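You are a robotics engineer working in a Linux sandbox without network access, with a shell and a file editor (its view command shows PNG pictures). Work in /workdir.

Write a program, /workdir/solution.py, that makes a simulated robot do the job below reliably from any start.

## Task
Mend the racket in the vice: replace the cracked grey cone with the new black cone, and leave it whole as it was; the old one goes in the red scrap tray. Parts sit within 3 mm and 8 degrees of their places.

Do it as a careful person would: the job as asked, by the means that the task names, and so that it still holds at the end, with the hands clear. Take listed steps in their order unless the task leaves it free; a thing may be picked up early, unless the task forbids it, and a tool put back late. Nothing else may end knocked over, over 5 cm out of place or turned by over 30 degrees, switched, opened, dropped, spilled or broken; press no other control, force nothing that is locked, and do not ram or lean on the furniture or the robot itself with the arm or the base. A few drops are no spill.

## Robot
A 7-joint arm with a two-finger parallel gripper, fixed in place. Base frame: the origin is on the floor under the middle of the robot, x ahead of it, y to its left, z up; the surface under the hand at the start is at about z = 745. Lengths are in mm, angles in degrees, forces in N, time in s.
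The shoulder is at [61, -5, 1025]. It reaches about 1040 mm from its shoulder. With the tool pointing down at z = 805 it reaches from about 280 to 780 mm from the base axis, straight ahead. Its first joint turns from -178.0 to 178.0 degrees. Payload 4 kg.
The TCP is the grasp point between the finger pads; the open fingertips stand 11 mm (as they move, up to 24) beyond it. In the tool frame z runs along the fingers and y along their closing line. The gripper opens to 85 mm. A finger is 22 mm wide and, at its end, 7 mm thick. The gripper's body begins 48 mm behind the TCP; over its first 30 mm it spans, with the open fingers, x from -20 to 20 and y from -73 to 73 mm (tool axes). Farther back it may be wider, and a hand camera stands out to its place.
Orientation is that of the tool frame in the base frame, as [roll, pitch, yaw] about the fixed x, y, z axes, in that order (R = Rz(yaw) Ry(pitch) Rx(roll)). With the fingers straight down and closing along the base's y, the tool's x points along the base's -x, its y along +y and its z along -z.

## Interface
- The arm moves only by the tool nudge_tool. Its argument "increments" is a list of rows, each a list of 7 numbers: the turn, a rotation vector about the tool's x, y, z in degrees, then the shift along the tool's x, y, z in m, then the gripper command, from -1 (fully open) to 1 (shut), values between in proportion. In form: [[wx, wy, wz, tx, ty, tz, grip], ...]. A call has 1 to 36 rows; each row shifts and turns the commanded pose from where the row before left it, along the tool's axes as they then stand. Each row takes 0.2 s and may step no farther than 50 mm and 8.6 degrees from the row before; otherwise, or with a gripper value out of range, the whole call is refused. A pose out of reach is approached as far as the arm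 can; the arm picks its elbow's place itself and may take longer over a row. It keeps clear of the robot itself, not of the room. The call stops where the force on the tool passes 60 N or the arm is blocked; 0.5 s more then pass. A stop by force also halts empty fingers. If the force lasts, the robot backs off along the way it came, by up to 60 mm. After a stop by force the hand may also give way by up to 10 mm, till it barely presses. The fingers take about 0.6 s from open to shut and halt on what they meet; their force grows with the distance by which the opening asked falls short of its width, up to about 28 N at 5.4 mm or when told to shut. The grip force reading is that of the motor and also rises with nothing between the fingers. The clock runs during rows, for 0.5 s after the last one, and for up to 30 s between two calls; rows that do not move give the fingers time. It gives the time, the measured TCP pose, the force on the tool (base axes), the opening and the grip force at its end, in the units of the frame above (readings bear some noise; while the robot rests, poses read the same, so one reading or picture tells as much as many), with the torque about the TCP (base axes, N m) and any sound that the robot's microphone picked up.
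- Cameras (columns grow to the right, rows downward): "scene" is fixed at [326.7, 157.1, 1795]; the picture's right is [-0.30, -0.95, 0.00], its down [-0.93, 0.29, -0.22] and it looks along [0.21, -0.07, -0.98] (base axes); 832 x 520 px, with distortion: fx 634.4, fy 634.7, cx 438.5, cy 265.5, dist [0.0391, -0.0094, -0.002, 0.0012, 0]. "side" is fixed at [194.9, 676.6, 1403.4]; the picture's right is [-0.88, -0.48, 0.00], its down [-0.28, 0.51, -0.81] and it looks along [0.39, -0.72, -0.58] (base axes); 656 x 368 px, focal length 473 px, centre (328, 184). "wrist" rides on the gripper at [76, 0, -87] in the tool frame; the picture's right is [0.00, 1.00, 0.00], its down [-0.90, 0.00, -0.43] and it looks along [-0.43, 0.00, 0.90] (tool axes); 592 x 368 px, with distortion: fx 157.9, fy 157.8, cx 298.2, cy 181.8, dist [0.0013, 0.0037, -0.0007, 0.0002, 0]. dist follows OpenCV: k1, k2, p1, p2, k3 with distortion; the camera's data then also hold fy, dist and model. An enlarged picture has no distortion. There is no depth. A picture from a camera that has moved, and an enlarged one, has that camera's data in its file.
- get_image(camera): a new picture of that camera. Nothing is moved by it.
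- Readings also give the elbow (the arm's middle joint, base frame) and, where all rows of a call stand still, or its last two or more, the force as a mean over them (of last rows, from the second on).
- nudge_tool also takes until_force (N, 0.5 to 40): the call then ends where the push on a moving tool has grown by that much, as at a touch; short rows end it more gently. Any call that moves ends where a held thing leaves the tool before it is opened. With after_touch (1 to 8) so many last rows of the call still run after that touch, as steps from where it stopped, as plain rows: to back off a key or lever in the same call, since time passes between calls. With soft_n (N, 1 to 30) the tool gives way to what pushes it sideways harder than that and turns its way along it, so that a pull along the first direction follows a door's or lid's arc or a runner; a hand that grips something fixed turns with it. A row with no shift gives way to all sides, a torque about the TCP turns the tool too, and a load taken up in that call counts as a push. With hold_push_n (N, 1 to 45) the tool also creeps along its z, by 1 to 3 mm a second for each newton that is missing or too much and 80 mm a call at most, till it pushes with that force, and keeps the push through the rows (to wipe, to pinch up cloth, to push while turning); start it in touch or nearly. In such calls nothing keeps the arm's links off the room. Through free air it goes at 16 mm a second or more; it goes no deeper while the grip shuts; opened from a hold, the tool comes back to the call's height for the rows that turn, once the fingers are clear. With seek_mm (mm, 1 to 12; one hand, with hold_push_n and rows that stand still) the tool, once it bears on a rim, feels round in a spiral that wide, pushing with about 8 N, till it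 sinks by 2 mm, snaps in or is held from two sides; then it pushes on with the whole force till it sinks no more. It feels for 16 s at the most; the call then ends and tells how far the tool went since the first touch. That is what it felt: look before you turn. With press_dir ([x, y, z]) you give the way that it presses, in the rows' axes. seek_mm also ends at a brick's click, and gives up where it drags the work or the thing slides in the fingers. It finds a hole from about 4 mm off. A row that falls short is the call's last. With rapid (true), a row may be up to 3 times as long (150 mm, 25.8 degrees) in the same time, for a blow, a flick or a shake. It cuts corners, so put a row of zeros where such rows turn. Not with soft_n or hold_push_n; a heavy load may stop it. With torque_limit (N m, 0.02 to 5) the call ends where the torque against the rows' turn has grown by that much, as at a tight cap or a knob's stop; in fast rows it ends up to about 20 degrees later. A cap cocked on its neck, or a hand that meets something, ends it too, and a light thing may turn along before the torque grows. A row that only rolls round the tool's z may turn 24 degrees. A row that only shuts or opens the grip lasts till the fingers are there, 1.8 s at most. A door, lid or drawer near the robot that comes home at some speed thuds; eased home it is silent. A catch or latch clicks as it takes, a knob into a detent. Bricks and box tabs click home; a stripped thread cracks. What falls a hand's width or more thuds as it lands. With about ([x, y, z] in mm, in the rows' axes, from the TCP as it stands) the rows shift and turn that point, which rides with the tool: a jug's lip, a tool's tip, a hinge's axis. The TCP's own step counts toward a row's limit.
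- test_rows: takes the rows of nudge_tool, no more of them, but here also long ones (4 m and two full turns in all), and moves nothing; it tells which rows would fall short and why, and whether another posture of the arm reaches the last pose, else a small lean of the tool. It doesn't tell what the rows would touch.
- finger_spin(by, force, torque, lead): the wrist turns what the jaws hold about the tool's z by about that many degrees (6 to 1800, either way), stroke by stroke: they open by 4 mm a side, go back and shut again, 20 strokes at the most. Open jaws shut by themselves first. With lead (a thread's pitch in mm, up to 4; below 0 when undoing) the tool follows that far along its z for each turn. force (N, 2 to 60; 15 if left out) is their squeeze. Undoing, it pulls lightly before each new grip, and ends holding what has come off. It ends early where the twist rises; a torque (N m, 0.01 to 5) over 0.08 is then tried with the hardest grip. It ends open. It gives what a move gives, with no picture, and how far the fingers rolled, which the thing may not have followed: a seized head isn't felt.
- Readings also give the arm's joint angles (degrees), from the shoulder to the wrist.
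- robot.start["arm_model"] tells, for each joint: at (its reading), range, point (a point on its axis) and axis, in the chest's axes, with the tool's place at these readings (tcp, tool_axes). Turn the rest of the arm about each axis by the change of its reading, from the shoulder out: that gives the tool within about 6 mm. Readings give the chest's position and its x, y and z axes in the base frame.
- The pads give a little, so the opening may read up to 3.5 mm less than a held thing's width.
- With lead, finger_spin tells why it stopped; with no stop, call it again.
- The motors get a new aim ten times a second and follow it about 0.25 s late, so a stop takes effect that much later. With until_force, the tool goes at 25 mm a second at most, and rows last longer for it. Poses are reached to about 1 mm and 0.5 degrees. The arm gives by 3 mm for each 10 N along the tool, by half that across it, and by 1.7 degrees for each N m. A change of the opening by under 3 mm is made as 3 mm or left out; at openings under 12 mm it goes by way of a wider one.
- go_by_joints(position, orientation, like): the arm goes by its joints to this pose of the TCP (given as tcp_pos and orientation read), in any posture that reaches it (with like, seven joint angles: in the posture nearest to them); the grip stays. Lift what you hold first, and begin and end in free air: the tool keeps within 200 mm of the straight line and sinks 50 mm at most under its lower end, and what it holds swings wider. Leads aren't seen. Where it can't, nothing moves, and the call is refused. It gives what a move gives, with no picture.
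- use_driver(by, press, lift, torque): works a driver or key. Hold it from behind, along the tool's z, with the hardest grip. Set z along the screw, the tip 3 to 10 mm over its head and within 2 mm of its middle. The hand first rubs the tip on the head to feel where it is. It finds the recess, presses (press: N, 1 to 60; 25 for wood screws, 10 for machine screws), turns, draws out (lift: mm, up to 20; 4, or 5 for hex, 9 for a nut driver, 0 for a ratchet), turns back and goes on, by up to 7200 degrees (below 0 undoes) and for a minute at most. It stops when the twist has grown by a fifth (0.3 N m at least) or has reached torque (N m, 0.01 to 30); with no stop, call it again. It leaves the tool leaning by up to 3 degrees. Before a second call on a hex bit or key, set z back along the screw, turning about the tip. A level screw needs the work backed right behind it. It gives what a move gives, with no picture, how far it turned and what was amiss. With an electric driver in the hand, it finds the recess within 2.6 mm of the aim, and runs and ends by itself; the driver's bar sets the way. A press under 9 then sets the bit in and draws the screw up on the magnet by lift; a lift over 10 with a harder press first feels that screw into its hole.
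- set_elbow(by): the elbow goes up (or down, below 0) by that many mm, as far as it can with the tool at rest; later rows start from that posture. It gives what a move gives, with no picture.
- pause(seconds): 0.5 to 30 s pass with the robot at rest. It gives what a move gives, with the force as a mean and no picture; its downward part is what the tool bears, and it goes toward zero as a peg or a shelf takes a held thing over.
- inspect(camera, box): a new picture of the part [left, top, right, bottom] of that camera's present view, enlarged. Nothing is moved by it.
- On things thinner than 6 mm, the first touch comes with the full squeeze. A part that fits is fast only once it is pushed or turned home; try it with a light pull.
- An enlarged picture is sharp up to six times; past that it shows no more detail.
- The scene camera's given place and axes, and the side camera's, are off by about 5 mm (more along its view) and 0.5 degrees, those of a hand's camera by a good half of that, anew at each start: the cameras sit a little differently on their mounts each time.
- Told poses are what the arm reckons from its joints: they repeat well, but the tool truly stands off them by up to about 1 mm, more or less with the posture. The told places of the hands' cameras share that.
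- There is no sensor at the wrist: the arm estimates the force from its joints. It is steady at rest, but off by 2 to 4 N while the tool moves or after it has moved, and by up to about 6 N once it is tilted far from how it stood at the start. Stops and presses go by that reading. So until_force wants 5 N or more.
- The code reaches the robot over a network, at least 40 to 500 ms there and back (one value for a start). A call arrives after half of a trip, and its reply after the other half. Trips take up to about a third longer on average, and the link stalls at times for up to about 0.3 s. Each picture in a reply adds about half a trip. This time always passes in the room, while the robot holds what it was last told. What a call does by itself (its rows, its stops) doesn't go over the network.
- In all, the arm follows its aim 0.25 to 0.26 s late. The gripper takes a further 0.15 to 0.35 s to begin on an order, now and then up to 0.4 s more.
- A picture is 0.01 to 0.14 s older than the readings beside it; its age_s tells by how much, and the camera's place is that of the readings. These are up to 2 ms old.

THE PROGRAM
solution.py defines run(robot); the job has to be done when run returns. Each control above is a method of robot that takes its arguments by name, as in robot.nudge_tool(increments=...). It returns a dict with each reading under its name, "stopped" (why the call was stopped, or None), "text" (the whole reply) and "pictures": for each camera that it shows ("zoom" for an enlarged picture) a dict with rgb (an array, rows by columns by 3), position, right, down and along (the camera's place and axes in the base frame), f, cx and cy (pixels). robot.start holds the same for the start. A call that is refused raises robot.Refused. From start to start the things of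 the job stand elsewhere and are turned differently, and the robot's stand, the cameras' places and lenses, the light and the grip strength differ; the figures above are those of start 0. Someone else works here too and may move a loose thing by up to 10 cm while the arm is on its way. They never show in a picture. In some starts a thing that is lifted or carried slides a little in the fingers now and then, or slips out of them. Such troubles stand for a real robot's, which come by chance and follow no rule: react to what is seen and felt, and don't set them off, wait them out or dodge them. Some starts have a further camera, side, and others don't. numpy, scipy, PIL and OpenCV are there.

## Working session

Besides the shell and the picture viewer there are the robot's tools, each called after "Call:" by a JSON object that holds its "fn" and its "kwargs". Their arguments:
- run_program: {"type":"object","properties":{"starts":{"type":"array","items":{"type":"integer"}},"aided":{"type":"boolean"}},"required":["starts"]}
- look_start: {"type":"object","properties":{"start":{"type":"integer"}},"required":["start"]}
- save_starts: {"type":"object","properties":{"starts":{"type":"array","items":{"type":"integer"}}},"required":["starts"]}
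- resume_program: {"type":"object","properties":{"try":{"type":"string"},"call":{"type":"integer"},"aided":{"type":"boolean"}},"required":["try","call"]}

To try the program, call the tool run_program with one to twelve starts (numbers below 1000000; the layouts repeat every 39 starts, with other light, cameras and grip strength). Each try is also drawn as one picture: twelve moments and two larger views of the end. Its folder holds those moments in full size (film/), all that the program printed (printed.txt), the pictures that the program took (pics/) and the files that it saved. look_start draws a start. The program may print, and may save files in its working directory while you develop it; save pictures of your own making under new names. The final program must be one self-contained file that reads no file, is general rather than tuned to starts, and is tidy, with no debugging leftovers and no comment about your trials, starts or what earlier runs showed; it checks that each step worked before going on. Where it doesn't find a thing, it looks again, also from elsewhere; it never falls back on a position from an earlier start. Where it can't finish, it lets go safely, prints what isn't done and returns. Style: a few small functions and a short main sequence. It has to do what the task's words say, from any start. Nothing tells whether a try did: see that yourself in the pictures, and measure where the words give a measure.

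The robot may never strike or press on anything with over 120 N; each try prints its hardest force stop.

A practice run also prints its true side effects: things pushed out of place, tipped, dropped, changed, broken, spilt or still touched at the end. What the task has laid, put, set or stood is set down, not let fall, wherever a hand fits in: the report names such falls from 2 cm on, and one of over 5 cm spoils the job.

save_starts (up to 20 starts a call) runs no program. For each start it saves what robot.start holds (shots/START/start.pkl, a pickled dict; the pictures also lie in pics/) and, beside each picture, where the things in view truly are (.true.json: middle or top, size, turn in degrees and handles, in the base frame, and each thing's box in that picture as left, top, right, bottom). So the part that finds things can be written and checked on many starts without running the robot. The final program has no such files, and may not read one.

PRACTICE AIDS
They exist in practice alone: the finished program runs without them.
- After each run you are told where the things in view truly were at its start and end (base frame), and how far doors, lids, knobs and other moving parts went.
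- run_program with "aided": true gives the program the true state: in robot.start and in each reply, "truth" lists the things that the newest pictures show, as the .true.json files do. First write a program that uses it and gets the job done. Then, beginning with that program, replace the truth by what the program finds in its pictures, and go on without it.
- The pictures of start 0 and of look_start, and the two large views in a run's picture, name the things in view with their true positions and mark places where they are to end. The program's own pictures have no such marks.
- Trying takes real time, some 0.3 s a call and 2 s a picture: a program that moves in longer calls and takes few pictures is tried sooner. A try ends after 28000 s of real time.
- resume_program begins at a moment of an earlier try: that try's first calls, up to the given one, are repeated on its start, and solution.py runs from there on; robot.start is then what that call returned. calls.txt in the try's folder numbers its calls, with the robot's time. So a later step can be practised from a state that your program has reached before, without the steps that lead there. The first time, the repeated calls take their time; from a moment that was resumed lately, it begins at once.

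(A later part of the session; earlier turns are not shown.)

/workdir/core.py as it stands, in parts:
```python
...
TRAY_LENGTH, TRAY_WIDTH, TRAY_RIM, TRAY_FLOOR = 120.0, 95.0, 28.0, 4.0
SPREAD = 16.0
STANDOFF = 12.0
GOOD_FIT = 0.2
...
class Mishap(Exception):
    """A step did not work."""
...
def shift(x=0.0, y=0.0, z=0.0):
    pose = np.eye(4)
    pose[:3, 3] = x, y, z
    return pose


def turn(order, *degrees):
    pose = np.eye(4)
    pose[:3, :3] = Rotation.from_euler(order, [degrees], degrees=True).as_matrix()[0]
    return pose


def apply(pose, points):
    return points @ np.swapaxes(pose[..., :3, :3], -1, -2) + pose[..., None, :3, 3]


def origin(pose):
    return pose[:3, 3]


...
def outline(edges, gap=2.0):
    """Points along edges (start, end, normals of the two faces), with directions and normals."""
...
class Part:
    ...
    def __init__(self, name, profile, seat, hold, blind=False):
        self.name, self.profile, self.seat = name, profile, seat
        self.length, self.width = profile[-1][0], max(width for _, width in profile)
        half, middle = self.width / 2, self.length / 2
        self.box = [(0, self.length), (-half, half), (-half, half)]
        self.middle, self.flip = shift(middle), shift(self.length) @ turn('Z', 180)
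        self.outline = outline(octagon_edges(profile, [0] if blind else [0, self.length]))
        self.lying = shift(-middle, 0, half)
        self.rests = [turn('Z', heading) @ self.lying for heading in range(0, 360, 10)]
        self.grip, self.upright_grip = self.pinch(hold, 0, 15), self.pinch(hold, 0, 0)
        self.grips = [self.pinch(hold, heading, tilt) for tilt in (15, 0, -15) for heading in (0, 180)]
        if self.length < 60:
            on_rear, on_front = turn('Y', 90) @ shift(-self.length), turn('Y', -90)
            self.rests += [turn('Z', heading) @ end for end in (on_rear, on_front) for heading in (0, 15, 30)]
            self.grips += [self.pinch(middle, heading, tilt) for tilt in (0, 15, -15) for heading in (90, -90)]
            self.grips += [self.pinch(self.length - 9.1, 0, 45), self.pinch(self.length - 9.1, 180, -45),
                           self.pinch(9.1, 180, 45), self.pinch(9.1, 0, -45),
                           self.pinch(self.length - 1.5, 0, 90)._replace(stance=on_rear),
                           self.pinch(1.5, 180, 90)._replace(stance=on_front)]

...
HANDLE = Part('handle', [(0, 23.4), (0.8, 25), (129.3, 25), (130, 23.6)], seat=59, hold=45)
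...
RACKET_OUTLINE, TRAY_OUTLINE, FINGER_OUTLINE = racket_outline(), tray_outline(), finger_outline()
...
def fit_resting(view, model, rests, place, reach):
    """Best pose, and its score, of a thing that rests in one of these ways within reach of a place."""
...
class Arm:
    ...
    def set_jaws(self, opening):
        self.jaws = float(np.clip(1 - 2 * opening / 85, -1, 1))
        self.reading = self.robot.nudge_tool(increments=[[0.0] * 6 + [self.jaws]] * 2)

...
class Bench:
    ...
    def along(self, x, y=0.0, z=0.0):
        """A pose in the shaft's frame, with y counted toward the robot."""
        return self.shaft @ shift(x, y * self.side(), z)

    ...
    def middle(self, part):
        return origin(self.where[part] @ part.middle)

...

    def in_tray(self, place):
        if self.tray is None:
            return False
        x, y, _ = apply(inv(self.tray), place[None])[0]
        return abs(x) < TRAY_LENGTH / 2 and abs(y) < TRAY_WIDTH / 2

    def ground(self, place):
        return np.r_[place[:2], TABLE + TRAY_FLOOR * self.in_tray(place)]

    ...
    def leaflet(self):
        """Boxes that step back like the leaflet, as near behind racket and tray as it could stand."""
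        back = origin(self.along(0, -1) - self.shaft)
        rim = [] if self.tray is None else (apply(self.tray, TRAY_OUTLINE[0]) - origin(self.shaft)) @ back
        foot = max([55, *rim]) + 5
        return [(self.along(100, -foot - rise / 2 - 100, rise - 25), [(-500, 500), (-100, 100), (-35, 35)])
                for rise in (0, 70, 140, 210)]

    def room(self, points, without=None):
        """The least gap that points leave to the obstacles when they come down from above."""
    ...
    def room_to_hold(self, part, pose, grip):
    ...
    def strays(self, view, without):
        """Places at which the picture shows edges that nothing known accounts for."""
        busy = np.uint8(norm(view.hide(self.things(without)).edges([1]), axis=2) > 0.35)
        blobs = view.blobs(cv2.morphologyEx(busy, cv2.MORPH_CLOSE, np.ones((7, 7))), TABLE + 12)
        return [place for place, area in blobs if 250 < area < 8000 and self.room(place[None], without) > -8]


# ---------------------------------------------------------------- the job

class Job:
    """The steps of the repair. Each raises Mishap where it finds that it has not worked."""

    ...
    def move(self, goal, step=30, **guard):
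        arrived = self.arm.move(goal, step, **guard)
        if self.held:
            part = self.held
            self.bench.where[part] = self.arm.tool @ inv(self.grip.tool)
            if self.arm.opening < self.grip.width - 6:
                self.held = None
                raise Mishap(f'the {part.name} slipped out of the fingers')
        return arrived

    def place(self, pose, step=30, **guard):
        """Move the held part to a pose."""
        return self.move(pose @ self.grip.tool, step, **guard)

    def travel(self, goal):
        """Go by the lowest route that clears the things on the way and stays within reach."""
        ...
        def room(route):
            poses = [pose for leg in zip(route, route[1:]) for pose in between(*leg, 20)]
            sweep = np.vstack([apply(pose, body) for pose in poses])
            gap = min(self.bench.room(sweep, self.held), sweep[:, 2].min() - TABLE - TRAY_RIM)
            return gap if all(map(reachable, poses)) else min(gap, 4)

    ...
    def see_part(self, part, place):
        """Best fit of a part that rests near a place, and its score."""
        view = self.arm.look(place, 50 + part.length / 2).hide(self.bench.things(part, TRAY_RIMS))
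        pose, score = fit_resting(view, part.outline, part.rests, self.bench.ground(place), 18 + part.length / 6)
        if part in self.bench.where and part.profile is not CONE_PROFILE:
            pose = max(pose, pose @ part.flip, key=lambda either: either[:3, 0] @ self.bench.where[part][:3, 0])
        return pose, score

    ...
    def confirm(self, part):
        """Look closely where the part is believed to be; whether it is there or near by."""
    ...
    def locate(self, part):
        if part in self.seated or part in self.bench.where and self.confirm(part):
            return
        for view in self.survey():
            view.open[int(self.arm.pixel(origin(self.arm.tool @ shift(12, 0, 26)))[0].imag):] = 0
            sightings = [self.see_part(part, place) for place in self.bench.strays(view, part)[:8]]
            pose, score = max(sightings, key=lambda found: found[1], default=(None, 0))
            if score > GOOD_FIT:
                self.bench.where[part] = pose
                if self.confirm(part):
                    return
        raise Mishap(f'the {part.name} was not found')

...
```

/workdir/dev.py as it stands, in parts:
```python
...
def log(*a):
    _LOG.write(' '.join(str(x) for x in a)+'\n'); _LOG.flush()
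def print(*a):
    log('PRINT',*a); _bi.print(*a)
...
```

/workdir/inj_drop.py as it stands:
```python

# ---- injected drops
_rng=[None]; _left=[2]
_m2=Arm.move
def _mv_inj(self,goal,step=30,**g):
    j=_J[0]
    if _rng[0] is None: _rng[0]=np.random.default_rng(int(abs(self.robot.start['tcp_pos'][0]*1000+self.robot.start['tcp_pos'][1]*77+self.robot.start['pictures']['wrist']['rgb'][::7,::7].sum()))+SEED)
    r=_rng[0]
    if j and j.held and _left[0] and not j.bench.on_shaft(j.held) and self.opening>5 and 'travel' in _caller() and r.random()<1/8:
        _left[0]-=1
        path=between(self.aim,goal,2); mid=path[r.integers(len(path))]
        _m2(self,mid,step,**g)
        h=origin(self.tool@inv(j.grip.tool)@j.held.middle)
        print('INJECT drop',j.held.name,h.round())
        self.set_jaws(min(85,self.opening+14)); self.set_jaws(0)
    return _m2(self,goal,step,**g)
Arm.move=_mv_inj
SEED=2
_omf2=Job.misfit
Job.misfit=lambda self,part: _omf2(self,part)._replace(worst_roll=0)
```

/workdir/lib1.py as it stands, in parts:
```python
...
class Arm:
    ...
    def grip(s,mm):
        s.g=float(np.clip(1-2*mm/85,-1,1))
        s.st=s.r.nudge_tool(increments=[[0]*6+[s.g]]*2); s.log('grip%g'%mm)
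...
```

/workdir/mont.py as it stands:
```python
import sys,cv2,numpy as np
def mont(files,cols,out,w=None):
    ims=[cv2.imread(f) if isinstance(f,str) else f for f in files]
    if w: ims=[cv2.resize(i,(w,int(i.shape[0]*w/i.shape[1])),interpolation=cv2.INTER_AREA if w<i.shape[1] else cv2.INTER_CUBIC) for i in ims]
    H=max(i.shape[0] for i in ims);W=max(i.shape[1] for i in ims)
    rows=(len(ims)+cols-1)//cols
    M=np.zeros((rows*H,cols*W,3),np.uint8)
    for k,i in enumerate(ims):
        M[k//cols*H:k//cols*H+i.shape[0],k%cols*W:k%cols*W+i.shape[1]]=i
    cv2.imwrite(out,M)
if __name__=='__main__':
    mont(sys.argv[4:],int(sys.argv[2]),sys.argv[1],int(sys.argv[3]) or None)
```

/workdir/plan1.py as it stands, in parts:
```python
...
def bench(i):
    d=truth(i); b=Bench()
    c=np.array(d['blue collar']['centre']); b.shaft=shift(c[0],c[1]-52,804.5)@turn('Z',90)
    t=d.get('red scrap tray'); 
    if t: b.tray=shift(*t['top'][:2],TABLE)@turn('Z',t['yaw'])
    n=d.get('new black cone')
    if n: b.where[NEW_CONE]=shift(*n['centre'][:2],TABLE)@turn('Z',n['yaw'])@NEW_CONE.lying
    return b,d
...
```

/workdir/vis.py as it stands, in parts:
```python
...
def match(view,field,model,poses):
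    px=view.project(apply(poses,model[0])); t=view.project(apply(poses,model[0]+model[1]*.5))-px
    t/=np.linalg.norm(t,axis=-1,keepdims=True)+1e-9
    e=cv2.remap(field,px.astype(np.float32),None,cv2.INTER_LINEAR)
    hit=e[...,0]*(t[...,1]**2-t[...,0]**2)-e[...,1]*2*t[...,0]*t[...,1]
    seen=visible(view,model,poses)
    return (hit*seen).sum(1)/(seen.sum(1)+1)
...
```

```bash
cd /workdir && awk '/== mount handle/,0' runs/052_start1031/log.txt | grep -v -E "^  (look)" | cut -c1-140 | head -44; echo; awk '/INJECT/,0' runs/052_start1037/log.txt | cut -c1-140 | head -50
```

```text
== mount handle cpu 14
  mv _mv_inj<travel<hover         t=272 c=[441.6 327.8 845.7 -90.2  15.    0.2] e=[0.2 0.4 0.6] F=[0.6, 0.7, -1.3] op=42.9 j6,7=[43.6, -90.1
  rest see_part<confirm<locate      [441.3 382.9 757.5] h=-89.9 p=0.0 score=0.51
  roll room<roomiest<take           [441.5 252.9 757.5] h=90.1 p=0.0 room=29.7
  spot room_there<room<roomiest     [510.9 223.4 757.5] h=90.0 p=0.0 room=7.7
  roll take<make_handy<mount        [441.5 252.9 757.5] h=90.1 p=0.0 room=29.7
  jaws 41 -> 40.0 gf=0.0 F=[0.4, 1.0, -1.5]
  mv _mv_inj<travel<descend       t=280 c=[441.8 304.7 817.6  90.   15.   -0.1] e=[0.4 0.7 0.7] F=[-0.7, 1.6, 0.3] op=40.0 j6,7=[62.0, 34.2]
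  mv _mv_inj<descend<pick         t=283 c=[441.2 304.  771.2  90.   15.1   0.1] e=[-0.2 -0.  -0.7] F=[-1.2, 2.4, -0.9] op=40.0 j6,7=[56.8, 3
  jaws 0 -> 24.8 gf=27.5 F=[-1.3, 2.6, -0.7]
  spot lay<make_handy<mount         [440.9 258.4 757.5] h=90.0 p=0.0 room=35.3
  mv _mv_inj<travel<descend       t=285 c=[441.8 303.7 816.4  90.   15.1   0.2] e=[ 0.4 -0.3 -0.4] F=[-1.8, 1.4, -0.5] op=24.8 j6,7=[62.2, 3
  mv _mv_inj<travel<descend       t=286 c=[440.7 310.  816.7  90.   15.1   0.1] e=[-0.2  0.5 -0.1] F=[-0.9, 1.3, -1.0] op=24.8 j6,7=[62.8, 3
  mv _mv_inj<descend<lay          t=289 c=[441.5 309.7 771.5  90.   15.    0.1] e=[0.6 0.2 0.6] F=[-1.8, 1.5, 1.5] op=24.8 j6,7=[57.3, 32.4]
  jaws 41 -> 41.3 gf=0.1 F=[-1.5, 1.7, 0.0]
  mv _mv_inj<release<lay          t=291 c=[440.8 309.6 816.6  89.9  14.9  -0. ] e=[-0.2  0.1  0.6] F=[0.3, 0.8, -2.0] op=41.3 j6,7=[62.5, 33
  mv _mv_inj<travel<hover         t=297 c=[441.1 333.3 845.2 -90.   15.2   0.1] e=[0.2 0.2 0.1] F=[0.4, 1.8, -0.6] op=41.3 j6,7=[43.6, -90.4
  rest see_part<confirm<locate      [441.6 388.8 757.5] h=-90.1 p=0.0 score=0.48
  roll room<roomiest<take           [441.3 258.8 757.5] h=89.9 p=0.0 room=35.0
  spot room_there<room<roomiest     [510.9 223.4 757.5] h=90.0 p=0.0 room=7.7
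  roll take<make_handy<mount        [441.3 258.8 757.5] h=89.9 p=0.0 room=35.0
  jaws 41 -> 41.3 gf=0.1 F=[0.5, 1.6, -0.5]
  mv _mv_inj<travel<descend       t=304 c=[441.8 309.8 816.9  89.9  15.    0.2] e=[ 0.4 -0.1 -0. ] F=[-1.5, 1.6, 0.2] op=41.3 j6,7=[62.9, 33
  mv _mv_inj<descend<pick         t=307 c=[441.3 309.9 771.3  89.8  15.    0.2] e=[-0.1  0.  -0.6] F=[-1.2, 0.6, 0.3] op=41.3 j6,7=[57.3, 32
  jaws 0 -> 24.8 gf=27.4 F=[-0.7, 0.4, 0.1]
  spot lay<make_handy<mount         [440.9 258.4 757.5] h=90.0 p=0.0 room=35.3
  mv _mv_inj<travel<descend       t=310 c=[441.6 309.9 816.5  89.8  15.    0.2] e=[ 0.2  0.  -0.3] F=[-1.6, 0.6, -0.9] op=24.8 j6,7=[62.8, 3
  mv _mv_inj<descend<lay          t=312 c=[441.6 309.7 772.2  90.2  15.    0. ] e=[0.7 0.2 1.3] F=[-0.1, 0.3, 3.7] op=24.8 j6,7=[57.2, 32.9]
  jaws 41 -> 41.3 gf=0.1 F=[-1.0, 0.9, 0.1]
  mv _mv_inj<release<lay          t=315 c=[440.8 309.3 816.1  90.2  15.    0. ] e=[-0.2 -0.2 -0. ] F=[-1.1, 1.2, 0.3] op=41.3 j6,7=[62.3, 34
  mv _mv_inj<travel<hover         t=321 c=[441.1 333.1 844.9 -90.   15.1  -0.2] e=[ 0.2  0.  -0.2] F=[0.5, 0.1, -0.4] op=41.3 j6,7=[44.4, -9
  rest see_part<confirm<locate      [441.4 388.3 757.5] h=-89.7 p=0.0 score=0.47
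  roll room<roomiest<take           [441.9 258.3 757.5] h=90.3 p=0.0 room=34.8
  spot room_there<room<roomiest     [510.9 223.4 757.5] h=90.0 p=0.0 room=7.7
  roll take<make_handy<mount        [441.9 258.3 757.5] h=90.3 p=0.0 room=34.8
  jaws 41 -> 41.3 gf=0.1 F=[0.6, 0.0, -0.3]
  mv _mv_inj<travel<descend       t=328 c=[442.  310.2 816.9  90.5  15.1  -0.2] e=[ 0.3  0.8 -0. ] F=[-1.2, 1.4, 0.1] op=41.3 j6,7=[62.5, 34
  mv _mv_inj<descend<pick         t=330 c=[442.2 309.1 771.9  90.3  15.2  -0.2] e=[ 0.5 -0.3 -0. ] F=[-0.9, 2.2, 2.0] op=41.3 j6,7=[57.2, 32
  jaws 0 -> 24.8 gf=27.5 F=[-0.7, 2.2, 2.2]
  spot lay<make_handy<mount         [440.9 258.4 757.5] h=90.0 p=0.0 room=35.3
  mv _mv_inj<travel<descend       t=333 c=[441.7 309.7 817.3  90.2  15.1  -0.2] e=[-0.1  0.3  0.4] F=[-0.2, 1.4, -0.9] op=24.8 j6,7=[62.5, 3
  mv _mv_inj<descend<lay          t=336 c=[440.9 309.5 771.9  90.2  15.2  -0.2] e=[ 0. -0.  1.] F=[-1.1, -0.1, 3.8] op=24.8 j6,7=[57.2, 32.1
  jaws 41 -> 41.3 gf=0.1 F=[-0.6, 0.1, 0.4]
  mv _mv_inj<release<lay          t=338 c=[440.8 309.1 815.9  90.2  15.1  -0.2] e=[-0.1 -0.4 -0.2] F=[-1.5, 1.5, -0.9] op=41.3 j6,7=[62.3, 3

PRINT INJECT drop butt cap [595. 196. 810.]
  jaws 44 -> 44.1 gf=0.1 F=[-0.1, 0.4, -0.8]
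  jaws 0 -> 0.0 gf=21.9 F=[-0.2, 0.3, -0.8]
  mv _mv_inj<travel<descend       t=49 c=[594.8 195.2 829.3 -90.2  15.   -0.1] e=[-0.4  0.   0.1] F=[0.5, -0.6, -1.3] op=0.0 j6,7=[53.1, -83
PRINT park: the butt cap slipped out of the fingers
  jaws 16 -> 15.9 gf=0.1 F=[0.6, -0.9, -1.4]
  mv _mv_inj<release<let_go       t=52 c=[595.2 195.3 874.5 -90.2  15.    0. ] e=[0.1 0.1 0.3] F=[-0.3, -0.3, 1.0] op=15.9 j6,7=[58.7, -85.9
  mv _mv_inj<travel<hover         t=53 c=[595.  205.6 882.7 -90.2  14.9  -0.1] e=[ 0.2 -0.6  0.1] F=[-1.7, -0.5, 0.1] op=15.9 j6,7=[59.8, -8
  look 014_see_part
  rest see_part<confirm<locate      [607.4 206.6 760. ] h=153.0 p=0.0 score=0.01
  mv _mv_inj<travel<hover         t=56 c=[477.5 157.4 865.3 -45.1  15.    0.3] e=[-0.6 -0.5  0.2] F=[-0.6, 0.3, -1.4] op=15.9 j6,7=[58.8, -4
  mv _mv_inj<travel<hover         t=58 c=[547.4 182.2 846.7  -0.1  15.1  -0.2] e=[-0.3 -0.2 -0.9] F=[-2.3, 1.7, -1.5] op=15.9 j6,7=[75.6, -1
  look 015_see_part
  rest see_part<confirm<locate      [595.9 203.9 760. ] h=146.6 p=0.0 score=0.08
  mv _mv_inj<travel<hover         t=62 c=[482.7 154.3 865.1  90.   15.   -0. ] e=[0.2 0.2 0.1] F=[0.5, 0.5, 0.5] op=15.9 j6,7=[62.0, 40.6]  
  mv _mv_inj<travel<hover         t=66 c=[604.8 197.2 882.5 179.9  14.8   0.2] e=[ 0.4  0.7 -0.1] F=[-2.5, -0.5, 0.2] op=15.9 j6,7=[52.2, 12
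  look 016_see_part
  rest see_part<confirm<locate      [590.6 193.2 760. ] h=129.8 p=0.0 score=0.04
  mv _mv_inj<travel<survey        t=72 c=[ 540.   100.1 1079.6   -0.3    0.2    0.2] e=[ 0.   0.1 -0.4] F=[-1.8, -0.4, 0.6] op=15.9 j6,7=[87
  look 017_survey
  look 018_see_part
  rest see_part<locate<park         [ 442.6 -580.4  760. ] h=108.9 p=0.0 score=0.01
  look 019_see_part
  rest see_part<locate<park         [574.5  93.1 760. ] h=0.0 p=0.0 score=0.01
  mv _mv_inj<travel<survey        t=76 c=[ 520.9 -131.  1079.4   -0.1    0.2    0.3] e=[ 0.9 -1.  -0.6] F=[-0.9, -0.1, 0.6] op=15.9 j6,7=[86
  look 020_survey
  look 021_see_part
  rest see_part<locate<park         [ 419.3 -531.5  760. ] h=15.5 p=0.0 score=-0.03
  look 022_see_part
  rest see_part<locate<park         [591.5  99.8 767. ] h=4.4 p=-90.0 score=0.01
  look 023_see_part
  rest see_part<locate<park         [ 758.2 -569.1  767. ] h=1.1 p=-90.0 score=0.01
  mv _mv_inj<travel<survey        t=83 c=[ 499.8  300.5 1079.4   -0.1    0.2   -0. ] e=[-0.2  0.5 -0.6] F=[-1.0, -0.6, 0.2] op=15.9 j6,7=[91
  look 024_survey
  look 025_see_part
  rest see_part<locate<park         [601.6  49.7 760. ] h=179.6 p=0.0 score=0.00
  look 026_see_part
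  rest see_part<locate<park         [ 544.6 -165.1  760. ] h=84.6 p=0.0 score=0.00
  mv _mv_inj<travel<survey        t=88 c=[ 460.5  -50.3 1079.3  -89.8    0.3    0. ] e=[ 0.5 -0.3 -0.7] F=[-2.5, -0.4, -1.3] op=15.9 j6,7=[8
  look 027_survey
  look 028_see_part
  rest see_part<locate<park         [595.7   6.2 767. ] h=-2.7 p=-90.0 score=0.00
  mv _mv_inj<travel<survey        t=94 c=[ 460.6  250.6 1079.2   90.4    0.     0.1] e=[ 0.6  0.6 -0.8] F=[-0.4, 0.0, 0.2] op=15.9 j6,7=[86.
  look 029_survey
  look 030_see_part
  rest see_part<locate<park         [596.  107.2 767. ] h=8.3 p=-90.0 score=0.01
  look 031_see_part
  rest see_part<locate<park         [617.7 238.5 760. ] h=-178.6 p=0.0 score=-0.04
PRINT park: the butt cap was not found
  jaws 32 -> 32.1 gf=0.1 F=[-0.3, 0.0, 0.2]
```

View /workdir/runs/052_start1037/film.png

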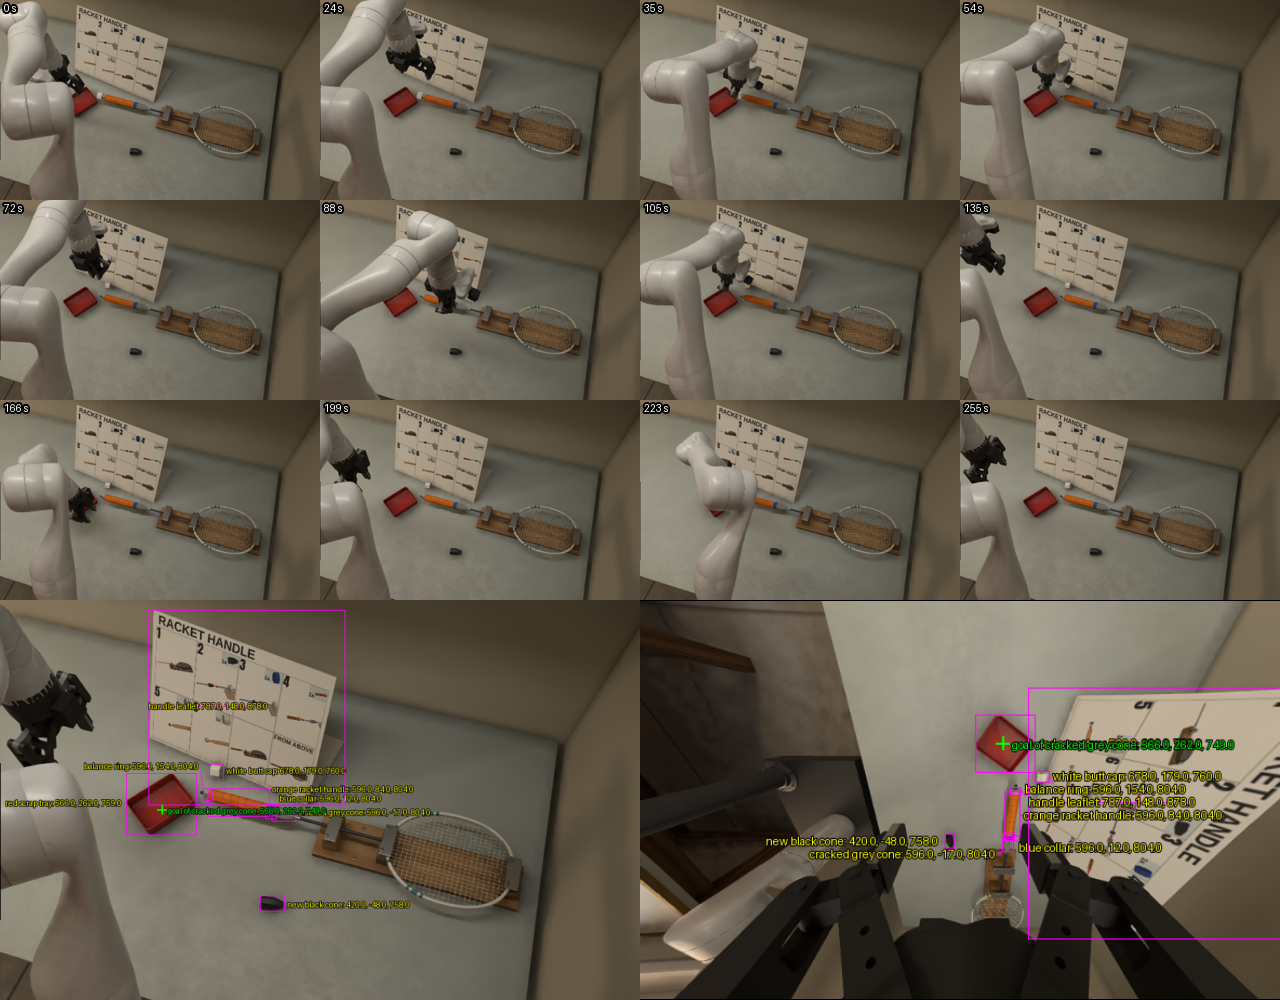

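```bash
cd /workdir && python3 - <<'EOF'
s=open('core.py').read()
s=s.replace('''                self.held = None
                raise Mishap(f'the {part.name} slipped''','''                self.held, self.bench.blocked = None, []
                raise Mishap(f'the {part.name} slipped''')
s=s.replace('''        """Boxes that step back like the leaflet, as near behind racket and tray as it could stand."""
        back = origin(self.along(0, -1) - self.shaft)
        rim = [] if self.tray is None else (apply(self.tray, TRAY_OUTLINE[0]) - origin(self.shaft)) @ back
        foot = max([55, *rim]) + 5
''','''        """Boxes that step back like the leaflet, as near behind racket, parts and tray as it could stand."""
        points = [apply(pose, part.outline[0, ::4]) for part, pose in self.where.items()]
        points += [] if self.tray is None else [apply(self.tray, TRAY_OUTLINE[0])]
        foot = max(55, *(np.vstack(points) - origin(self.shaft)) @ origin(self.along(0, -1) - self.shaft)) + 5
''')
s=s.replace('''        return [place for place, area in blobs if 250 < area < 8000 and self.room(place[None], without) > -8]
''','''        return [place for place, area in blobs if 250 < area < 8000 and self.room(place[None], without) > -8]

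    def around(self, part):
        """Places to which a part may have rolled or been moved since it was last seen."""
        offsets = [(x, y, 0) for x, y in product(range(-120, 121, 40), repeat=2) if np.hypot(x, y) < 130]
        return [self.ground(self.middle(part) + offset) + (0, 0, 12) for offset in offsets if part in self.where]
''')
s=s.replace('''            sightings = [self.see_part(part, place) for place in self.bench.strays(view, part)[:8]]
            pose, score = max(sightings, key=lambda found: found[1], default=(None, 0))
            if score > GOOD_FIT:
                self.bench.where[part] = pose
                if self.confirm(part):
                    return
''','''            for places in (self.bench.strays(view, part)[:8], self.bench.around(part)):
                sightings = [self.see_part(part, place) for place in places]
                pose, score = max(sightings, key=lambda found: found[1], default=(None, 0))
                if score > GOOD_FIT:
                    self.bench.where[part] = pose
                    if self.confirm(part):
                        return
                    break
''')
# handle propped on the tray's rim
s=s.replace('''        self.grip, self.upright_grip =''','''        self.propped = [turn('Z', heading) @ shift(z=lift) @ turn('Y', slope) @ self.lying
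                        for heading in range(0, 360, 10) for lift, slope in PROPS if self.length > 60]
        self.grip, self.upright_grip =''')
s=s.replace("SPREAD = 16.0\n","PROPS = [(12, 12), (16, 18), (26, 0)]\nSPREAD = 16.0\n")
s=s.replace('''        pose, score = fit_resting(view, part.outline, part.rests, self.bench.ground(place), 18 + part.length / 6)
''','''        rests = part.rests + (part.propped if self.bench.in_tray(place, 40) else [])
        pose, score = fit_resting(view, part.outline, rests, self.bench.ground(place), 18 + part.length / 6)
''')
s=s.replace('''    def in_tray(self, place):''','''    def in_tray(self, place, margin=0):''')
s=s.replace("return abs(x) < TRAY_LENGTH / 2 and abs(y) < TRAY_WIDTH / 2","return abs(x) < TRAY_LENGTH / 2 + margin and abs(y) < TRAY_WIDTH / 2 + margin")
open('core.py','w').write(s)
EOF
cat >> inj_drop.py <<'EOF'
EOF
python3 - <<'EOF'
s=open('/workdir/inj_drop.py').read()
open('/workdir/inj_handle.py','w').write('''
# ---- drop the handle over the tray
_done=[0]
_olay=Job.lay
def _lay(self,spots,enough):
    if self.held is HANDLE and not _done[0]:
        _done[0]=1; b=self.bench
        r=np.random.default_rng(int(abs(self.arm.robot.start['tcp_pos'][0]*1000)))
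        for _ in range(200):
            pose=shift(*origin(b.tray)+np.r_[r.uniform(-50,50,2),r.uniform(40,55)])@turn('Z',b.heading())@HANDLE.lying
            if b.room_to_hold(HANDLE,pose,self.grip)>3: break
        self.travel(shift(z=45)@pose@self.grip.tool); self.place(pose,8)
        print('INJECT handle',origin(pose@HANDLE.middle).round())
        self.arm.set_jaws(45); self.arm.set_jaws(0)
    return _olay(self,spots,enough)
Job.lay=_lay
_omf2=Job.misfit
Job.misfit=lambda self,part: _omf2(self,part)._replace(worst_roll=0)
''')
EOF
cat core.py dev.py inj_drop.py > solution.py; python3 -c "import core"
```

```text
(no output)
```

Call:
{"fn": "run_program", "kwargs": {"starts": [1031,1037]}}

```text
start 1031: the program ran to its end; ended at 343 s after 214 calls; force stops 0; side effects: none; picture: runs/053_start1031/film.png
truly, at the start (base frame, mm): new black cone middle [469.0, -84.0, 758.0], turned 99.0 degrees; blue collar middle [646.0, 112.0, 804.0], turned -90.0 degrees; orange racket handle middle [646.0, 185.0, 804.0], turned 90.0 degrees; balance ring middle [646.0, 255.0, 804.0], turned -90.0 degrees; white butt cap middle [646.0, 271.0, 805.0], turned -90.0 degrees; cracked grey cone middle [646.0, 83.0, 804.0], turned -90.0 degrees; red scrap tray top [613.0, 243.0, 749.0], turned -73.0 degrees; red scrap tray middle [613.0, 243.0, 759.0], turned -73.0 degrees; handle leaflet middle [848.0, 206.0, 878.0], turned -94.0 degrees
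truly, at the end (base frame, mm): new black cone middle [646.0, 83.0, 805.0], turned -1.0 degrees; blue collar middle [646.0, 112.0, 804.0], turned -180.0 degrees; orange racket handle middle [646.0, 184.0, 805.0], turned 0.0 degrees; balance ring middle [646.0, 254.0, 804.0], turned -180.0 degrees; white butt cap middle [646.0, 271.0, 805.0], turned 0.0 degrees; cracked grey cone middle [606.0, 239.0, 761.0], turned 0.0 degrees; red scrap tray top [613.0, 243.0, 749.0], turned -73.0 degrees; red scrap tray middle [613.0, 243.0, 759.0], turned -73.0 degrees; handle leaflet middle [848.0, 206.0, 878.0], turned -94.0 degrees
INJECT drop handle [441. 324. 825.]
park: the handle slipped out of the fingers
INJECT drop collar [548. 426. 818.]
park: the collar slipped out of the fingers
The racket is mended, the old cone is in the tray.

start 1037: the program ran to its end; ended at 523 s after 305 calls; force stops 0; side effects: none; picture: runs/053_start1037/film.png
truly, at the start (base frame, mm): new black cone middle [420.0, -48.0, 758.0], turned 100.0 degrees; blue collar middle [596.0, 12.0, 804.0], turned -90.0 degrees; orange racket handle middle [596.0, 84.0, 804.0], turned 90.0 degrees; balance ring middle [596.0, 154.0, 804.0], turned -90.0 degrees; white butt cap middle [596.0, 171.0, 805.0], turned -90.0 degrees; cracked grey cone middle [596.0, -17.0, 804.0], turned -90.0 degrees; red scrap tray top [566.0, 262.0, 749.0], turned 146.0 degrees; red scrap tray middle [566.0, 262.0, 759.0], turned 146.0 degrees; handle leaflet middle [787.0, 148.0, 878.0], turned -99.0 degrees
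truly, at the end (base frame, mm): new black cone middle [596.0, -18.0, 804.0], turned 0.0 degrees; blue collar middle [596.0, 12.0, 805.0], turned -179.0 degrees; orange racket handle middle [596.0, 84.0, 805.0], turned 0.0 degrees; balance ring middle [596.0, 154.0, 804.0], turned 0.0 degrees; white butt cap middle [596.0, 171.0, 805.0], turned 0.0 degrees; cracked grey cone middle [540.0, 265.0, 763.0], turned -42.0 degrees; red scrap tray top [568.0, 265.0, 749.0], turned 148.0 degrees; red scrap tray middle [568.0, 265.0, 759.0], turned 148.0 degrees; handle leaflet middle [787.0, 148.0, 878.0], turned -99.0 degrees
INJECT drop butt cap [595. 196. 815.]
park: the butt cap slipped out of the fingers
INJECT drop handle [595. 250. 830.]
park: the handle slipped out of the fingers
mount: the fingers missed the handle
The racket is mended, the old cone is in the tray.
```

```bash
cd /workdir && grep -E "PRINT|rest .*score=0\.[2-9]|^==" runs/053_start1037/log.txt | cut -c1-110 | head -32; cat core.py dev.py inj_handle.py > solution.py
```

```text
== find_racket cpu 1
== find_tray cpu 2
  rest see_tray<find_tray<_persist  [560.4 261.1 745. ] h=146.1 p=0.0 score=0.44
== locate new cone cpu 3
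  rest see_part<locate<_persist     [418.1 -71.2 757.5] h=99.6 p=0.0 score=0.44
  rest see_part<confirm<locate      [422.6 -69.2 757.5] h=99.8 p=0.0 score=0.49
== park butt cap cpu 5
PRINT INJECT drop butt cap [595. 196. 815.]
PRINT park: the butt cap slipped out of the fingers
  rest see_part<locate<park         [647.6 135.9 760. ] h=-32.7 p=0.0 score=0.20
  rest see_part<locate<park         [656.4 122.2 760. ] h=58.0 p=0.0 score=0.27
  rest see_part<locate<park         [668.7 140.8 760. ] h=-122.0 p=0.0 score=0.41
  rest see_part<locate<park         [652.4 143.5 760. ] h=-31.7 p=0.0 score=0.21
  rest see_part<confirm<locate      [662.1 123.4 760. ] h=58.4 p=0.0 score=0.39
== park balance ring cpu 30
  rest see_part<confirm<locate      [460.6 159.8 757. ] h=-89.9 p=0.0 score=0.48
== park handle cpu 31
PRINT INJECT drop handle [595. 250. 830.]
PRINT park: the handle slipped out of the fingers
  rest see_part<confirm<locate      [602.7 314.5 786.7] h=-90.4 p=-12.0 score=0.27
== park collar cpu 33
  rest see_part<confirm<locate      [459.9  78.8 758.5] h=90.0 p=0.0 score=0.54
== scrap cracked cone cpu 34
  rest see_tray<check_tray<scrap    [563.8 260.5 745. ] h=146.1 p=0.0 score=0.38
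  rest see_tray<check_tray<scrap    [564.  260.7 745. ] h=145.8 p=0.0 score=0.44
  rest see_part<confirm<locate      [524.5 261.9 761.5] h=-0.1 p=0.0 score=0.42
== mount new cone cpu 40
  rest see_part<confirm<locate      [422.6 -69.3 757.5] h=99.8 p=0.0 score=0.47
== mount collar cpu 41
  rest see_part<confirm<locate      [460.   78.5 758.5] h=89.7 p=0.0 score=0.55
== mount handle cpu 42
  rest see_part<confirm<locate      [628.9 350.2 787.5] h=-120.7 p=0.0 score=0.29
```

Call:
{"fn": "run_program", "kwargs": {"starts": [1014,1021,1026,1030,1033,1036]}}

```text
start 1014: the program ran to its end; ended at 1383 s after 1362 calls; force stops 0; side effects: rk scrap was pushed out of place; picture: runs/054_start1014/film.png
truly, at the start (base frame, mm): new black cone middle [478.0, 45.0, 758.0], turned 100.0 degrees; blue collar middle [646.0, 162.0, 804.0], turned -90.0 degrees; orange racket handle middle [646.0, 234.0, 804.0], turned 90.0 degrees; balance ring middle [646.0, 304.0, 804.0], turned -90.0 degrees; white butt cap middle [646.0, 321.0, 805.0], turned -90.0 degrees; cracked grey cone middle [646.0, 133.0, 804.0], turned -90.0 degrees; red scrap tray top [499.0, 171.0, 749.0], turned 34.0 degrees; red scrap tray middle [499.0, 171.0, 759.0], turned 34.0 degrees
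truly, at the end (base frame, mm): new black cone middle [646.0, 133.0, 804.0], turned 0.0 degrees; blue collar middle [646.0, 162.0, 804.0], turned -180.0 degrees; orange racket handle middle [646.0, 234.0, 804.0], turned 0.0 degrees; balance ring middle [433.0, 535.0, 757.0], turned -4.0 degrees; white butt cap middle [616.0, 548.0, 760.0], turned -153.0 degrees; cracked grey cone middle [486.0, 525.0, 761.0], turned 147.0 degrees; red scrap tray top [483.0, 518.0, 749.0], turned 67.0 degrees
INJECT handle [498. 141. 798.]
park: the hand met something on its way down
park: the hand met something on its way down
scrap: the hand met something on its way down
mount: the balance ring was not found
mount: the balance ring was not found
mount: the balance ring was not found
mount: the balance ring was not found
mount: the balance ring was not found
Stopped: the balance ring was not found. Not done: mount balance ring, mount butt cap, inspect

start 1021: the program ran to its end; ended at 434 s after 154 calls; force stops 0; side effects: none; picture: runs/054_start1021/film.png
truly, at the start (base frame, mm): new black cone middle [553.0, 25.0, 758.0], turned 65.0 degrees; blue collar middle [646.0, 162.0, 804.0], turned -90.0 degrees; orange racket handle middle [646.0, 235.0, 804.0], turned 90.0 degrees; balance ring middle [646.0, 305.0, 804.0], turned -90.0 degrees; white butt cap middle [646.0, 321.0, 805.0], turned -90.0 degrees; cracked grey cone middle [646.0, 133.0, 804.0], turned -90.0 degrees; red scrap tray top [549.0, 151.0, 749.0], turned 68.0 degrees; red scrap tray middle [549.0, 151.0, 759.0], turned 68.0 degrees
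truly, at the end (base frame, mm): new black cone middle [553.0, 25.0, 758.0], turned 65.0 degrees; blue collar middle [547.0, 479.0, 758.0], turned -45.0 degrees; orange racket handle middle [551.0, 170.0, 776.0], turned -18.0 degrees; balance ring middle [512.0, 339.0, 757.0], turned 1.0 degrees; white butt cap middle [547.0, 409.0, 760.0], turned -90.0 degrees; cracked grey cone middle [443.0, 338.0, 759.0], turned 180.0 degrees; red scrap tray top [549.0, 151.0, 749.0], turned 68.0 degrees; red scrap tray middle [549.0, 151.0, 759.0], turned 68.0 degrees
INJECT handle [586. 146. 802.]
park: the handle slipped out of the fingers
scrap: there is no room to lay the cracked cone down
scrap: there is no room to lay the cracked cone down
scrap: there is no room to lay the cracked cone down
scrap: there is no room to lay the cracked cone down
scrap: there is no room to lay the cracked cone down
Stopped: there is no room to lay the cracked cone down. Not done: scrap cracked cone, mount new cone, mount collar, mount handle, mount balance ring, mount butt cap, inspect

start 1026: the program ran to its end; ended at 810 s after 458 calls; force stops 0; side effects: rk scrap was pushed out of place; picture: runs/054_start1026/film.png
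truly, at the start (base frame, mm): new black cone middle [391.0, -107.0, 758.0], turned 95.0 degrees; blue collar middle [596.0, 62.0, 804.0], turned -90.0 degrees; orange racket handle middle [596.0, 134.0, 804.0], turned 90.0 degrees; balance ring middle [596.0, 204.0, 804.0], turned -90.0 degrees; white butt cap middle [596.0, 221.0, 805.0], turned -90.0 degrees; cracked grey cone middle [596.0, 33.0, 804.0], turned -90.0 degrees; red scrap tray top [412.0, 31.0, 749.0], turned -3.0 degrees; red scrap tray middle [412.0, 31.0, 759.0], turned -3.0 degrees
truly, at the end (base frame, mm): new black cone middle [596.0, 33.0, 804.0], turned 0.0 degrees; blue collar middle [596.0, 62.0, 804.0], turned -180.0 degrees; orange racket handle middle [596.0, 134.0, 804.0], turned 0.0 degrees; balance ring middle [596.0, 204.0, 804.0], turned -180.0 degrees; white butt cap middle [596.0, 221.0, 805.0], turned 0.0 degrees; cracked grey cone middle [447.0, 378.0, 763.0], turned 176.0 degrees; red scrap tray top [414.0, 376.0, 749.0], turned 5.0 degrees; handle leaflet middle [860.0, 234.0, 878.0], turned -86.0 degrees; red scrap tray middle [414.0, 376.0, 759.0], turned 5.0 degrees
INJECT handle [429.   2. 800.]
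park: the hand met something on its way down
scrap: the hand met something on its way down
scrap: the hand met something on its way down
scrap: the hand met something on its way down
scrap: there is no room to lay the cracked cone down
The racket is mended, the old cone is in the tray.

start 1030: the program ran to its end; ended at 461 s after 236 calls; force stops 0; side effects: none; picture: runs/054_start1030/film.png
truly, at the start (base frame, mm): new black cone middle [460.0, -85.0, 758.0], turned 58.0 degrees; blue collar middle [646.0, 62.0, 804.0], turned -90.0 degrees; orange racket handle middle [646.0, 135.0, 804.0], turned 90.0 degrees; balance ring middle [646.0, 205.0, 804.0], turned -90.0 degrees; white butt cap middle [646.0, 221.0, 805.0], turned -90.0 degrees; cracked grey cone middle [646.0, 33.0, 804.0], turned -90.0 degrees; red scrap tray top [523.0, 161.0, 749.0], turned -76.0 degrees; red scrap tray middle [523.0, 161.0, 759.0], turned -76.0 degrees; handle leaflet middle [805.0, 149.0, 878.0], turned -86.0 degrees
truly, at the end (base frame, mm): new black cone middle [646.0, 33.0, 804.0], turned -180.0 degrees; blue collar middle [646.0, 62.0, 804.0], turned -180.0 degrees; orange racket handle middle [646.0, 134.0, 804.0], turned -180.0 degrees; balance ring middle [646.0, 204.0, 804.0], turned 0.0 degrees; white butt cap middle [646.0, 221.0, 805.0], turned -4.0 degrees; cracked grey cone middle [501.0, 180.0, 761.0], turned -17.0 degrees; red scrap tray top [523.0, 161.0, 749.0], turned -76.0 degrees; handle leaflet middle [805.0, 149.0, 878.0], turned -86.0 degrees; red scrap tray middle [523.0, 161.0, 759.0], turned -76.0 degrees
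INJECT handle [547. 117. 811.]
park: the handle slipped out of the fingers
The racket is mended, the old cone is in the tray.

start 1033: the program ran to its end; ended at 777 s after 448 calls; force stops 0; side effects: rk scrap was pushed out of place; picture: runs/054_start1033/film.png
truly, at the start (base frame, mm): new black cone middle [444.0, 46.0, 758.0], turned 60.0 degrees; blue collar middle [696.0, 162.0, 804.0], turned -90.0 degrees; orange racket handle middle [696.0, 235.0, 804.0], turned 90.0 degrees; balance ring middle [696.0, 305.0, 804.0], turned -90.0 degrees; white butt cap middle [696.0, 321.0, 805.0], turned -90.0 degrees; cracked grey cone middle [696.0, 133.0, 804.0], turned -90.0 degrees; red scrap tray top [583.0, 165.0, 749.0], turned -176.0 degrees; red scrap tray middle [583.0, 165.0, 759.0], turned -176.0 degrees
truly, at the end (base frame, mm): new black cone middle [696.0, 133.0, 804.0], turned -180.0 degrees; blue collar middle [696.0, 162.0, 804.0], turned -180.0 degrees; orange racket handle middle [696.0, 234.0, 804.0], turned -180.0 degrees; balance ring middle [645.0, 508.0, 757.0], turned -94.0 degrees; white butt cap middle [665.0, 484.0, 760.0], turned -165.0 degrees; cracked grey cone middle [534.0, 514.0, 761.0], turned 14.0 degrees; red scrap tray top [534.0, 517.0, 749.0], turned 139.0 degrees; red scrap tray middle [534.0, 517.0, 759.0], turned 139.0 degrees
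INJECT handle [560. 137. 799.]
park: the hand met something on its way down
mount: the balance ring was not found
mount: the hand met something on its way down
mount: the hand met something on its way down
mount: the balance ring lies where the hand cannot take it
mount: the balance ring lies where the hand cannot take it
Stopped: the balance ring lies where the hand cannot take it. Not done: mount balance ring, mount butt cap, inspect

start 1036: the program ran to its end; ended at 367 s after 236 calls; force stops 0; side effects: none; picture: runs/054_start1036/film.png
truly, at the start (base frame, mm): new black cone middle [452.0, -51.0, 758.0], turned 79.0 degrees; blue collar middle [596.0, 112.0, 804.0], turned -90.0 degrees; orange racket handle middle [596.0, 185.0, 804.0], turned 90.0 degrees; balance ring middle [596.0, 255.0, 804.0], turned -90.0 degrees; white butt cap middle [596.0, 271.0, 805.0], turned -90.0 degrees; cracked grey cone middle [596.0, 83.0, 804.0], turned -90.0 degrees; red scrap tray top [472.0, 91.0, 749.0], turned -151.0 degrees; red scrap tray middle [472.0, 91.0, 759.0], turned -151.0 degrees; handle leaflet middle [801.0, 267.0, 878.0], turned -95.0 degrees
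truly, at the end (base frame, mm): new black cone middle [596.0, 83.0, 805.0], turned -1.0 degrees; blue collar middle [596.0, 112.0, 805.0], turned -2.0 degrees; orange racket handle middle [596.0, 184.0, 804.0], turned 0.0 degrees; balance ring middle [596.0, 254.0, 804.0], turned 0.0 degrees; white butt cap middle [596.0, 271.0, 805.0], turned 0.0 degrees; cracked grey cone middle [492.0, 101.0, 763.0], turned -82.0 degrees; red scrap tray top [472.0, 91.0, 749.0], turned -151.0 degrees; handle leaflet middle [801.0, 267.0, 878.0], turned -95.0 degrees; red scrap tray middle [472.0, 91.0, 759.0], turned -151.0 degrees
INJECT handle [448.  49. 812.]
park: the handle slipped out of the fingers
The racket is mended, the old cone is in the tray.
```

```bash
cd /workdir && awk '/INJECT/,0' runs/054_start1026/log.txt | grep -v -E "^  (look|roll)" | cut -c1-175 | head -14; python3 mont.py v/m.png 3 420 $(ls runs/054_start1026/film/* | sed -n '2,4p')
```

```text
PRINT INJECT handle [429.   2. 800.]
  jaws 45 -> 44.9 gf=0.0 F=[1.3, 2.4, 0.3]
  jaws 0 -> 25.3 gf=43.3 F=[1.5, 2.2, 0.2]
  spot lay<_lay<park                [391.6 138.3 757.5] h=89.9 p=0.0 room=39.2
  mv travel<descend<lay           t=99 c=[391.6 177.7 815.5 -90.2  15.2  -0.1] e=[-0.1 -0.1 -0.2] F=[1.2, -0.6, 0.3] op=25.3 j6,7=[28.9, -70.0]  
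  mv descend<lay<_lay             t=100 c=[391.8 177.4 812.2 -90.2  15.6   0. ] e=[ 0.1 -0.4 41.5] F=[-0.1, 2.1, 1.4] op=24.9 j6,7=[28.2, -68.6] stopped in row 3: the force on
  mv descend<lay<_lay             t=101 c=[391.8 177.2 812.2 -90.2  15.6   0. ] e=[ 0.1 -0.6 41.5] F=[0.3, 2.6, 1.9] op=24.9 j6,7=[28.2, -68.5] stopped in row 3: the force on 
PRINT park: the hand met something on its way down
  spot lay<_lay<let_go              [497.  348.1 757.5] h=89.9 p=0.0 room=29.9
  mv travel<descend<lay           t=104 c=[496.9 388.9 814.9 -90.   15.6  -0.1] e=[-0.2  1.2 -0.8] F=[0.9, 0.6, 0.2] op=24.9 j6,7=[44.9, -100.0]  
  mv descend<lay<_lay             t=105 c=[497.5 387.6 812.7 -90.2  15.6   0. ] e=[ 0.4 -0.1 42. ] F=[1.2, 1.4, 0.9] op=24.9 j6,7=[44.4, -99.8] stopped in row 3: the force on 
  mv descend<lay<_lay             t=106 c=[497.4 387.6 812.6 -90.2  15.6   0. ] e=[ 0.3 -0.1 41.9] F=[0.9, 0.5, 2.4] op=24.9 j6,7=[44.4, -99.8] stopped in row 3: the force on 
  spot lay<_lay<let_go              [462.  348.2 757.5] h=89.9 p=0.0 room=29.9
  mv travel<descend<lay           t=107 c=[462.2 387.8 815.5 -90.2  15.6   0.1] e=[ 0.1  0.1 -0.2] F=[2.8, 0.5, 0.8] op=24.9 j6,7=[40.7, -100.2]  
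```

View /workdir/v/m.png

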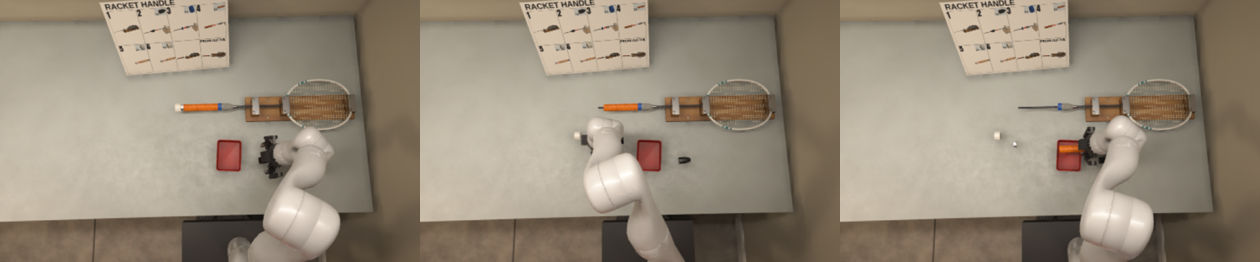

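```bash
cd /workdir && cat > /tmp/sl.py <<'EOF'
import glob,re,numpy as np
R={}
for d in sorted(glob.glob('/workdir/runs/0[3-5]*')):
    try: L=open(d+'/log.txt').read().split('\n')
    except: continue
    if any('INJECT' in l for l in L): continue
    step=None
    for l in L:
        if l.startswith('=='): step=l.split(' cpu')[0][3:]
        m=re.match(r'  fit (measure_grip\S+)\s+\[(.*?)\] h=(\S+) p=(\S+) score=(\S+) d=\[(.*?)\]',l)
        if m:
            R.setdefault(step,[]).append((d[14:],float(m[4]),float(m[5]),*map(float,m[6].split())))
for k,v in R.items():
    a=np.array([x[1:] for x in v])
    print('%-20s n=%d'%(k,len(v)),'pitch',np.percentile(a[:,0],[0,5,95,100]).round(1),'score',np.percentile(a[:,1],[0,5]).round(2),'dx',a[:,2].min(),a[:,2].max(),'dz',a[:,4].min(),a[:,4].max())
print(sorted([(round(np.hypot(x[3],x[5]),1),x[1],k,x[0]) for k,v in R.items() for x in v])[-12:])
EOF
python3 /tmp/sl.py
```

```text
park butt cap        n=103 pitch [-1.1 -0.9  0.1  0.4] score [0.27 0.3 ] dx -1.5 1.7 dz -1.5 2.6
park balance ring    n=96 pitch [-1.5 -0.7  0.6  1.1] score [0.35 0.37] dx -2.6 1.4 dz -1.2 2.9
park handle          n=96 pitch [-2.9 -1.   0.   0.2] score [0.26 0.28] dx -1.7 1.2 dz -1.5 3.8
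park collar          n=94 pitch [-1.1 -0.6  0.9  2.5] score [0.14 0.3 ] dx -2.1 1.7 dz -1.4 3.6
scrap cracked cone   n=93 pitch [-2.5 -1.   0.7  3.2] score [0.22 0.25] dx -3.1 1.6 dz -1.8 3.6
mount new cone       n=94 pitch [-0.9 -0.6  2.8  4.3] score [0.17 0.33] dx -1.5 2.1 dz -1.3 2.1
mount collar         n=94 pitch [-2.1 -0.9  0.7  2.6] score [0.3  0.32] dx -2.6 3.3 dz -1.7 5.3
mount handle         n=94 pitch [-7.1 -3.5  0.   0.3] score [0.26 0.27] dx -1.7 2.4 dz -2.6 5.4
mount balance ring   n=94 pitch [-1.4 -1.   2.3  3.9] score [0.32 0.37] dx -2.2 2.5 dz -1.2 3.4
mount butt cap       n=98 pitch [-5.3 -2.6  0.1  0.7] score [0.25 0.27] dx -1.7 2.2 dz -1.2 3.6
park new cone        n=1 pitch [9. 9. 9. 9.] score [0.16 0.16] dx 9.5 9.5 dz -10.3 -10.3
[(np.float64(3.6), 2.9, 'mount balance ring', '046_start1010'), (np.float64(3.7), -4.5, 'mount butt cap', '051_start1024'), (np.float64(3.7), 0.2, 'park balance ring', '044_start1005'), (np.float64(3.8), 1.1, 'mount collar', '035_start37'), (np.float64(3.9), 2.0, 'park collar', '040_start1003'), (np.float64(3.9), 3.9, 'mount balance ring', '038_start22'), (np.float64(4.2), -0.5, 'park handle', '044_start1005'), (np.float64(4.5), -4.7, 'mount handle', '042_start1010'), (np.float64(4.8), -2.5, 'scrap cracked cone', '035_start25'), (np.float64(5.4), -7.1, 'mount handle', '041_start1010'), (np.float64(5.9), 2.6, 'mount collar', '032_start34'), (np.float64(14.0), 9.0, 'park new cone', '037_start25')]
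```

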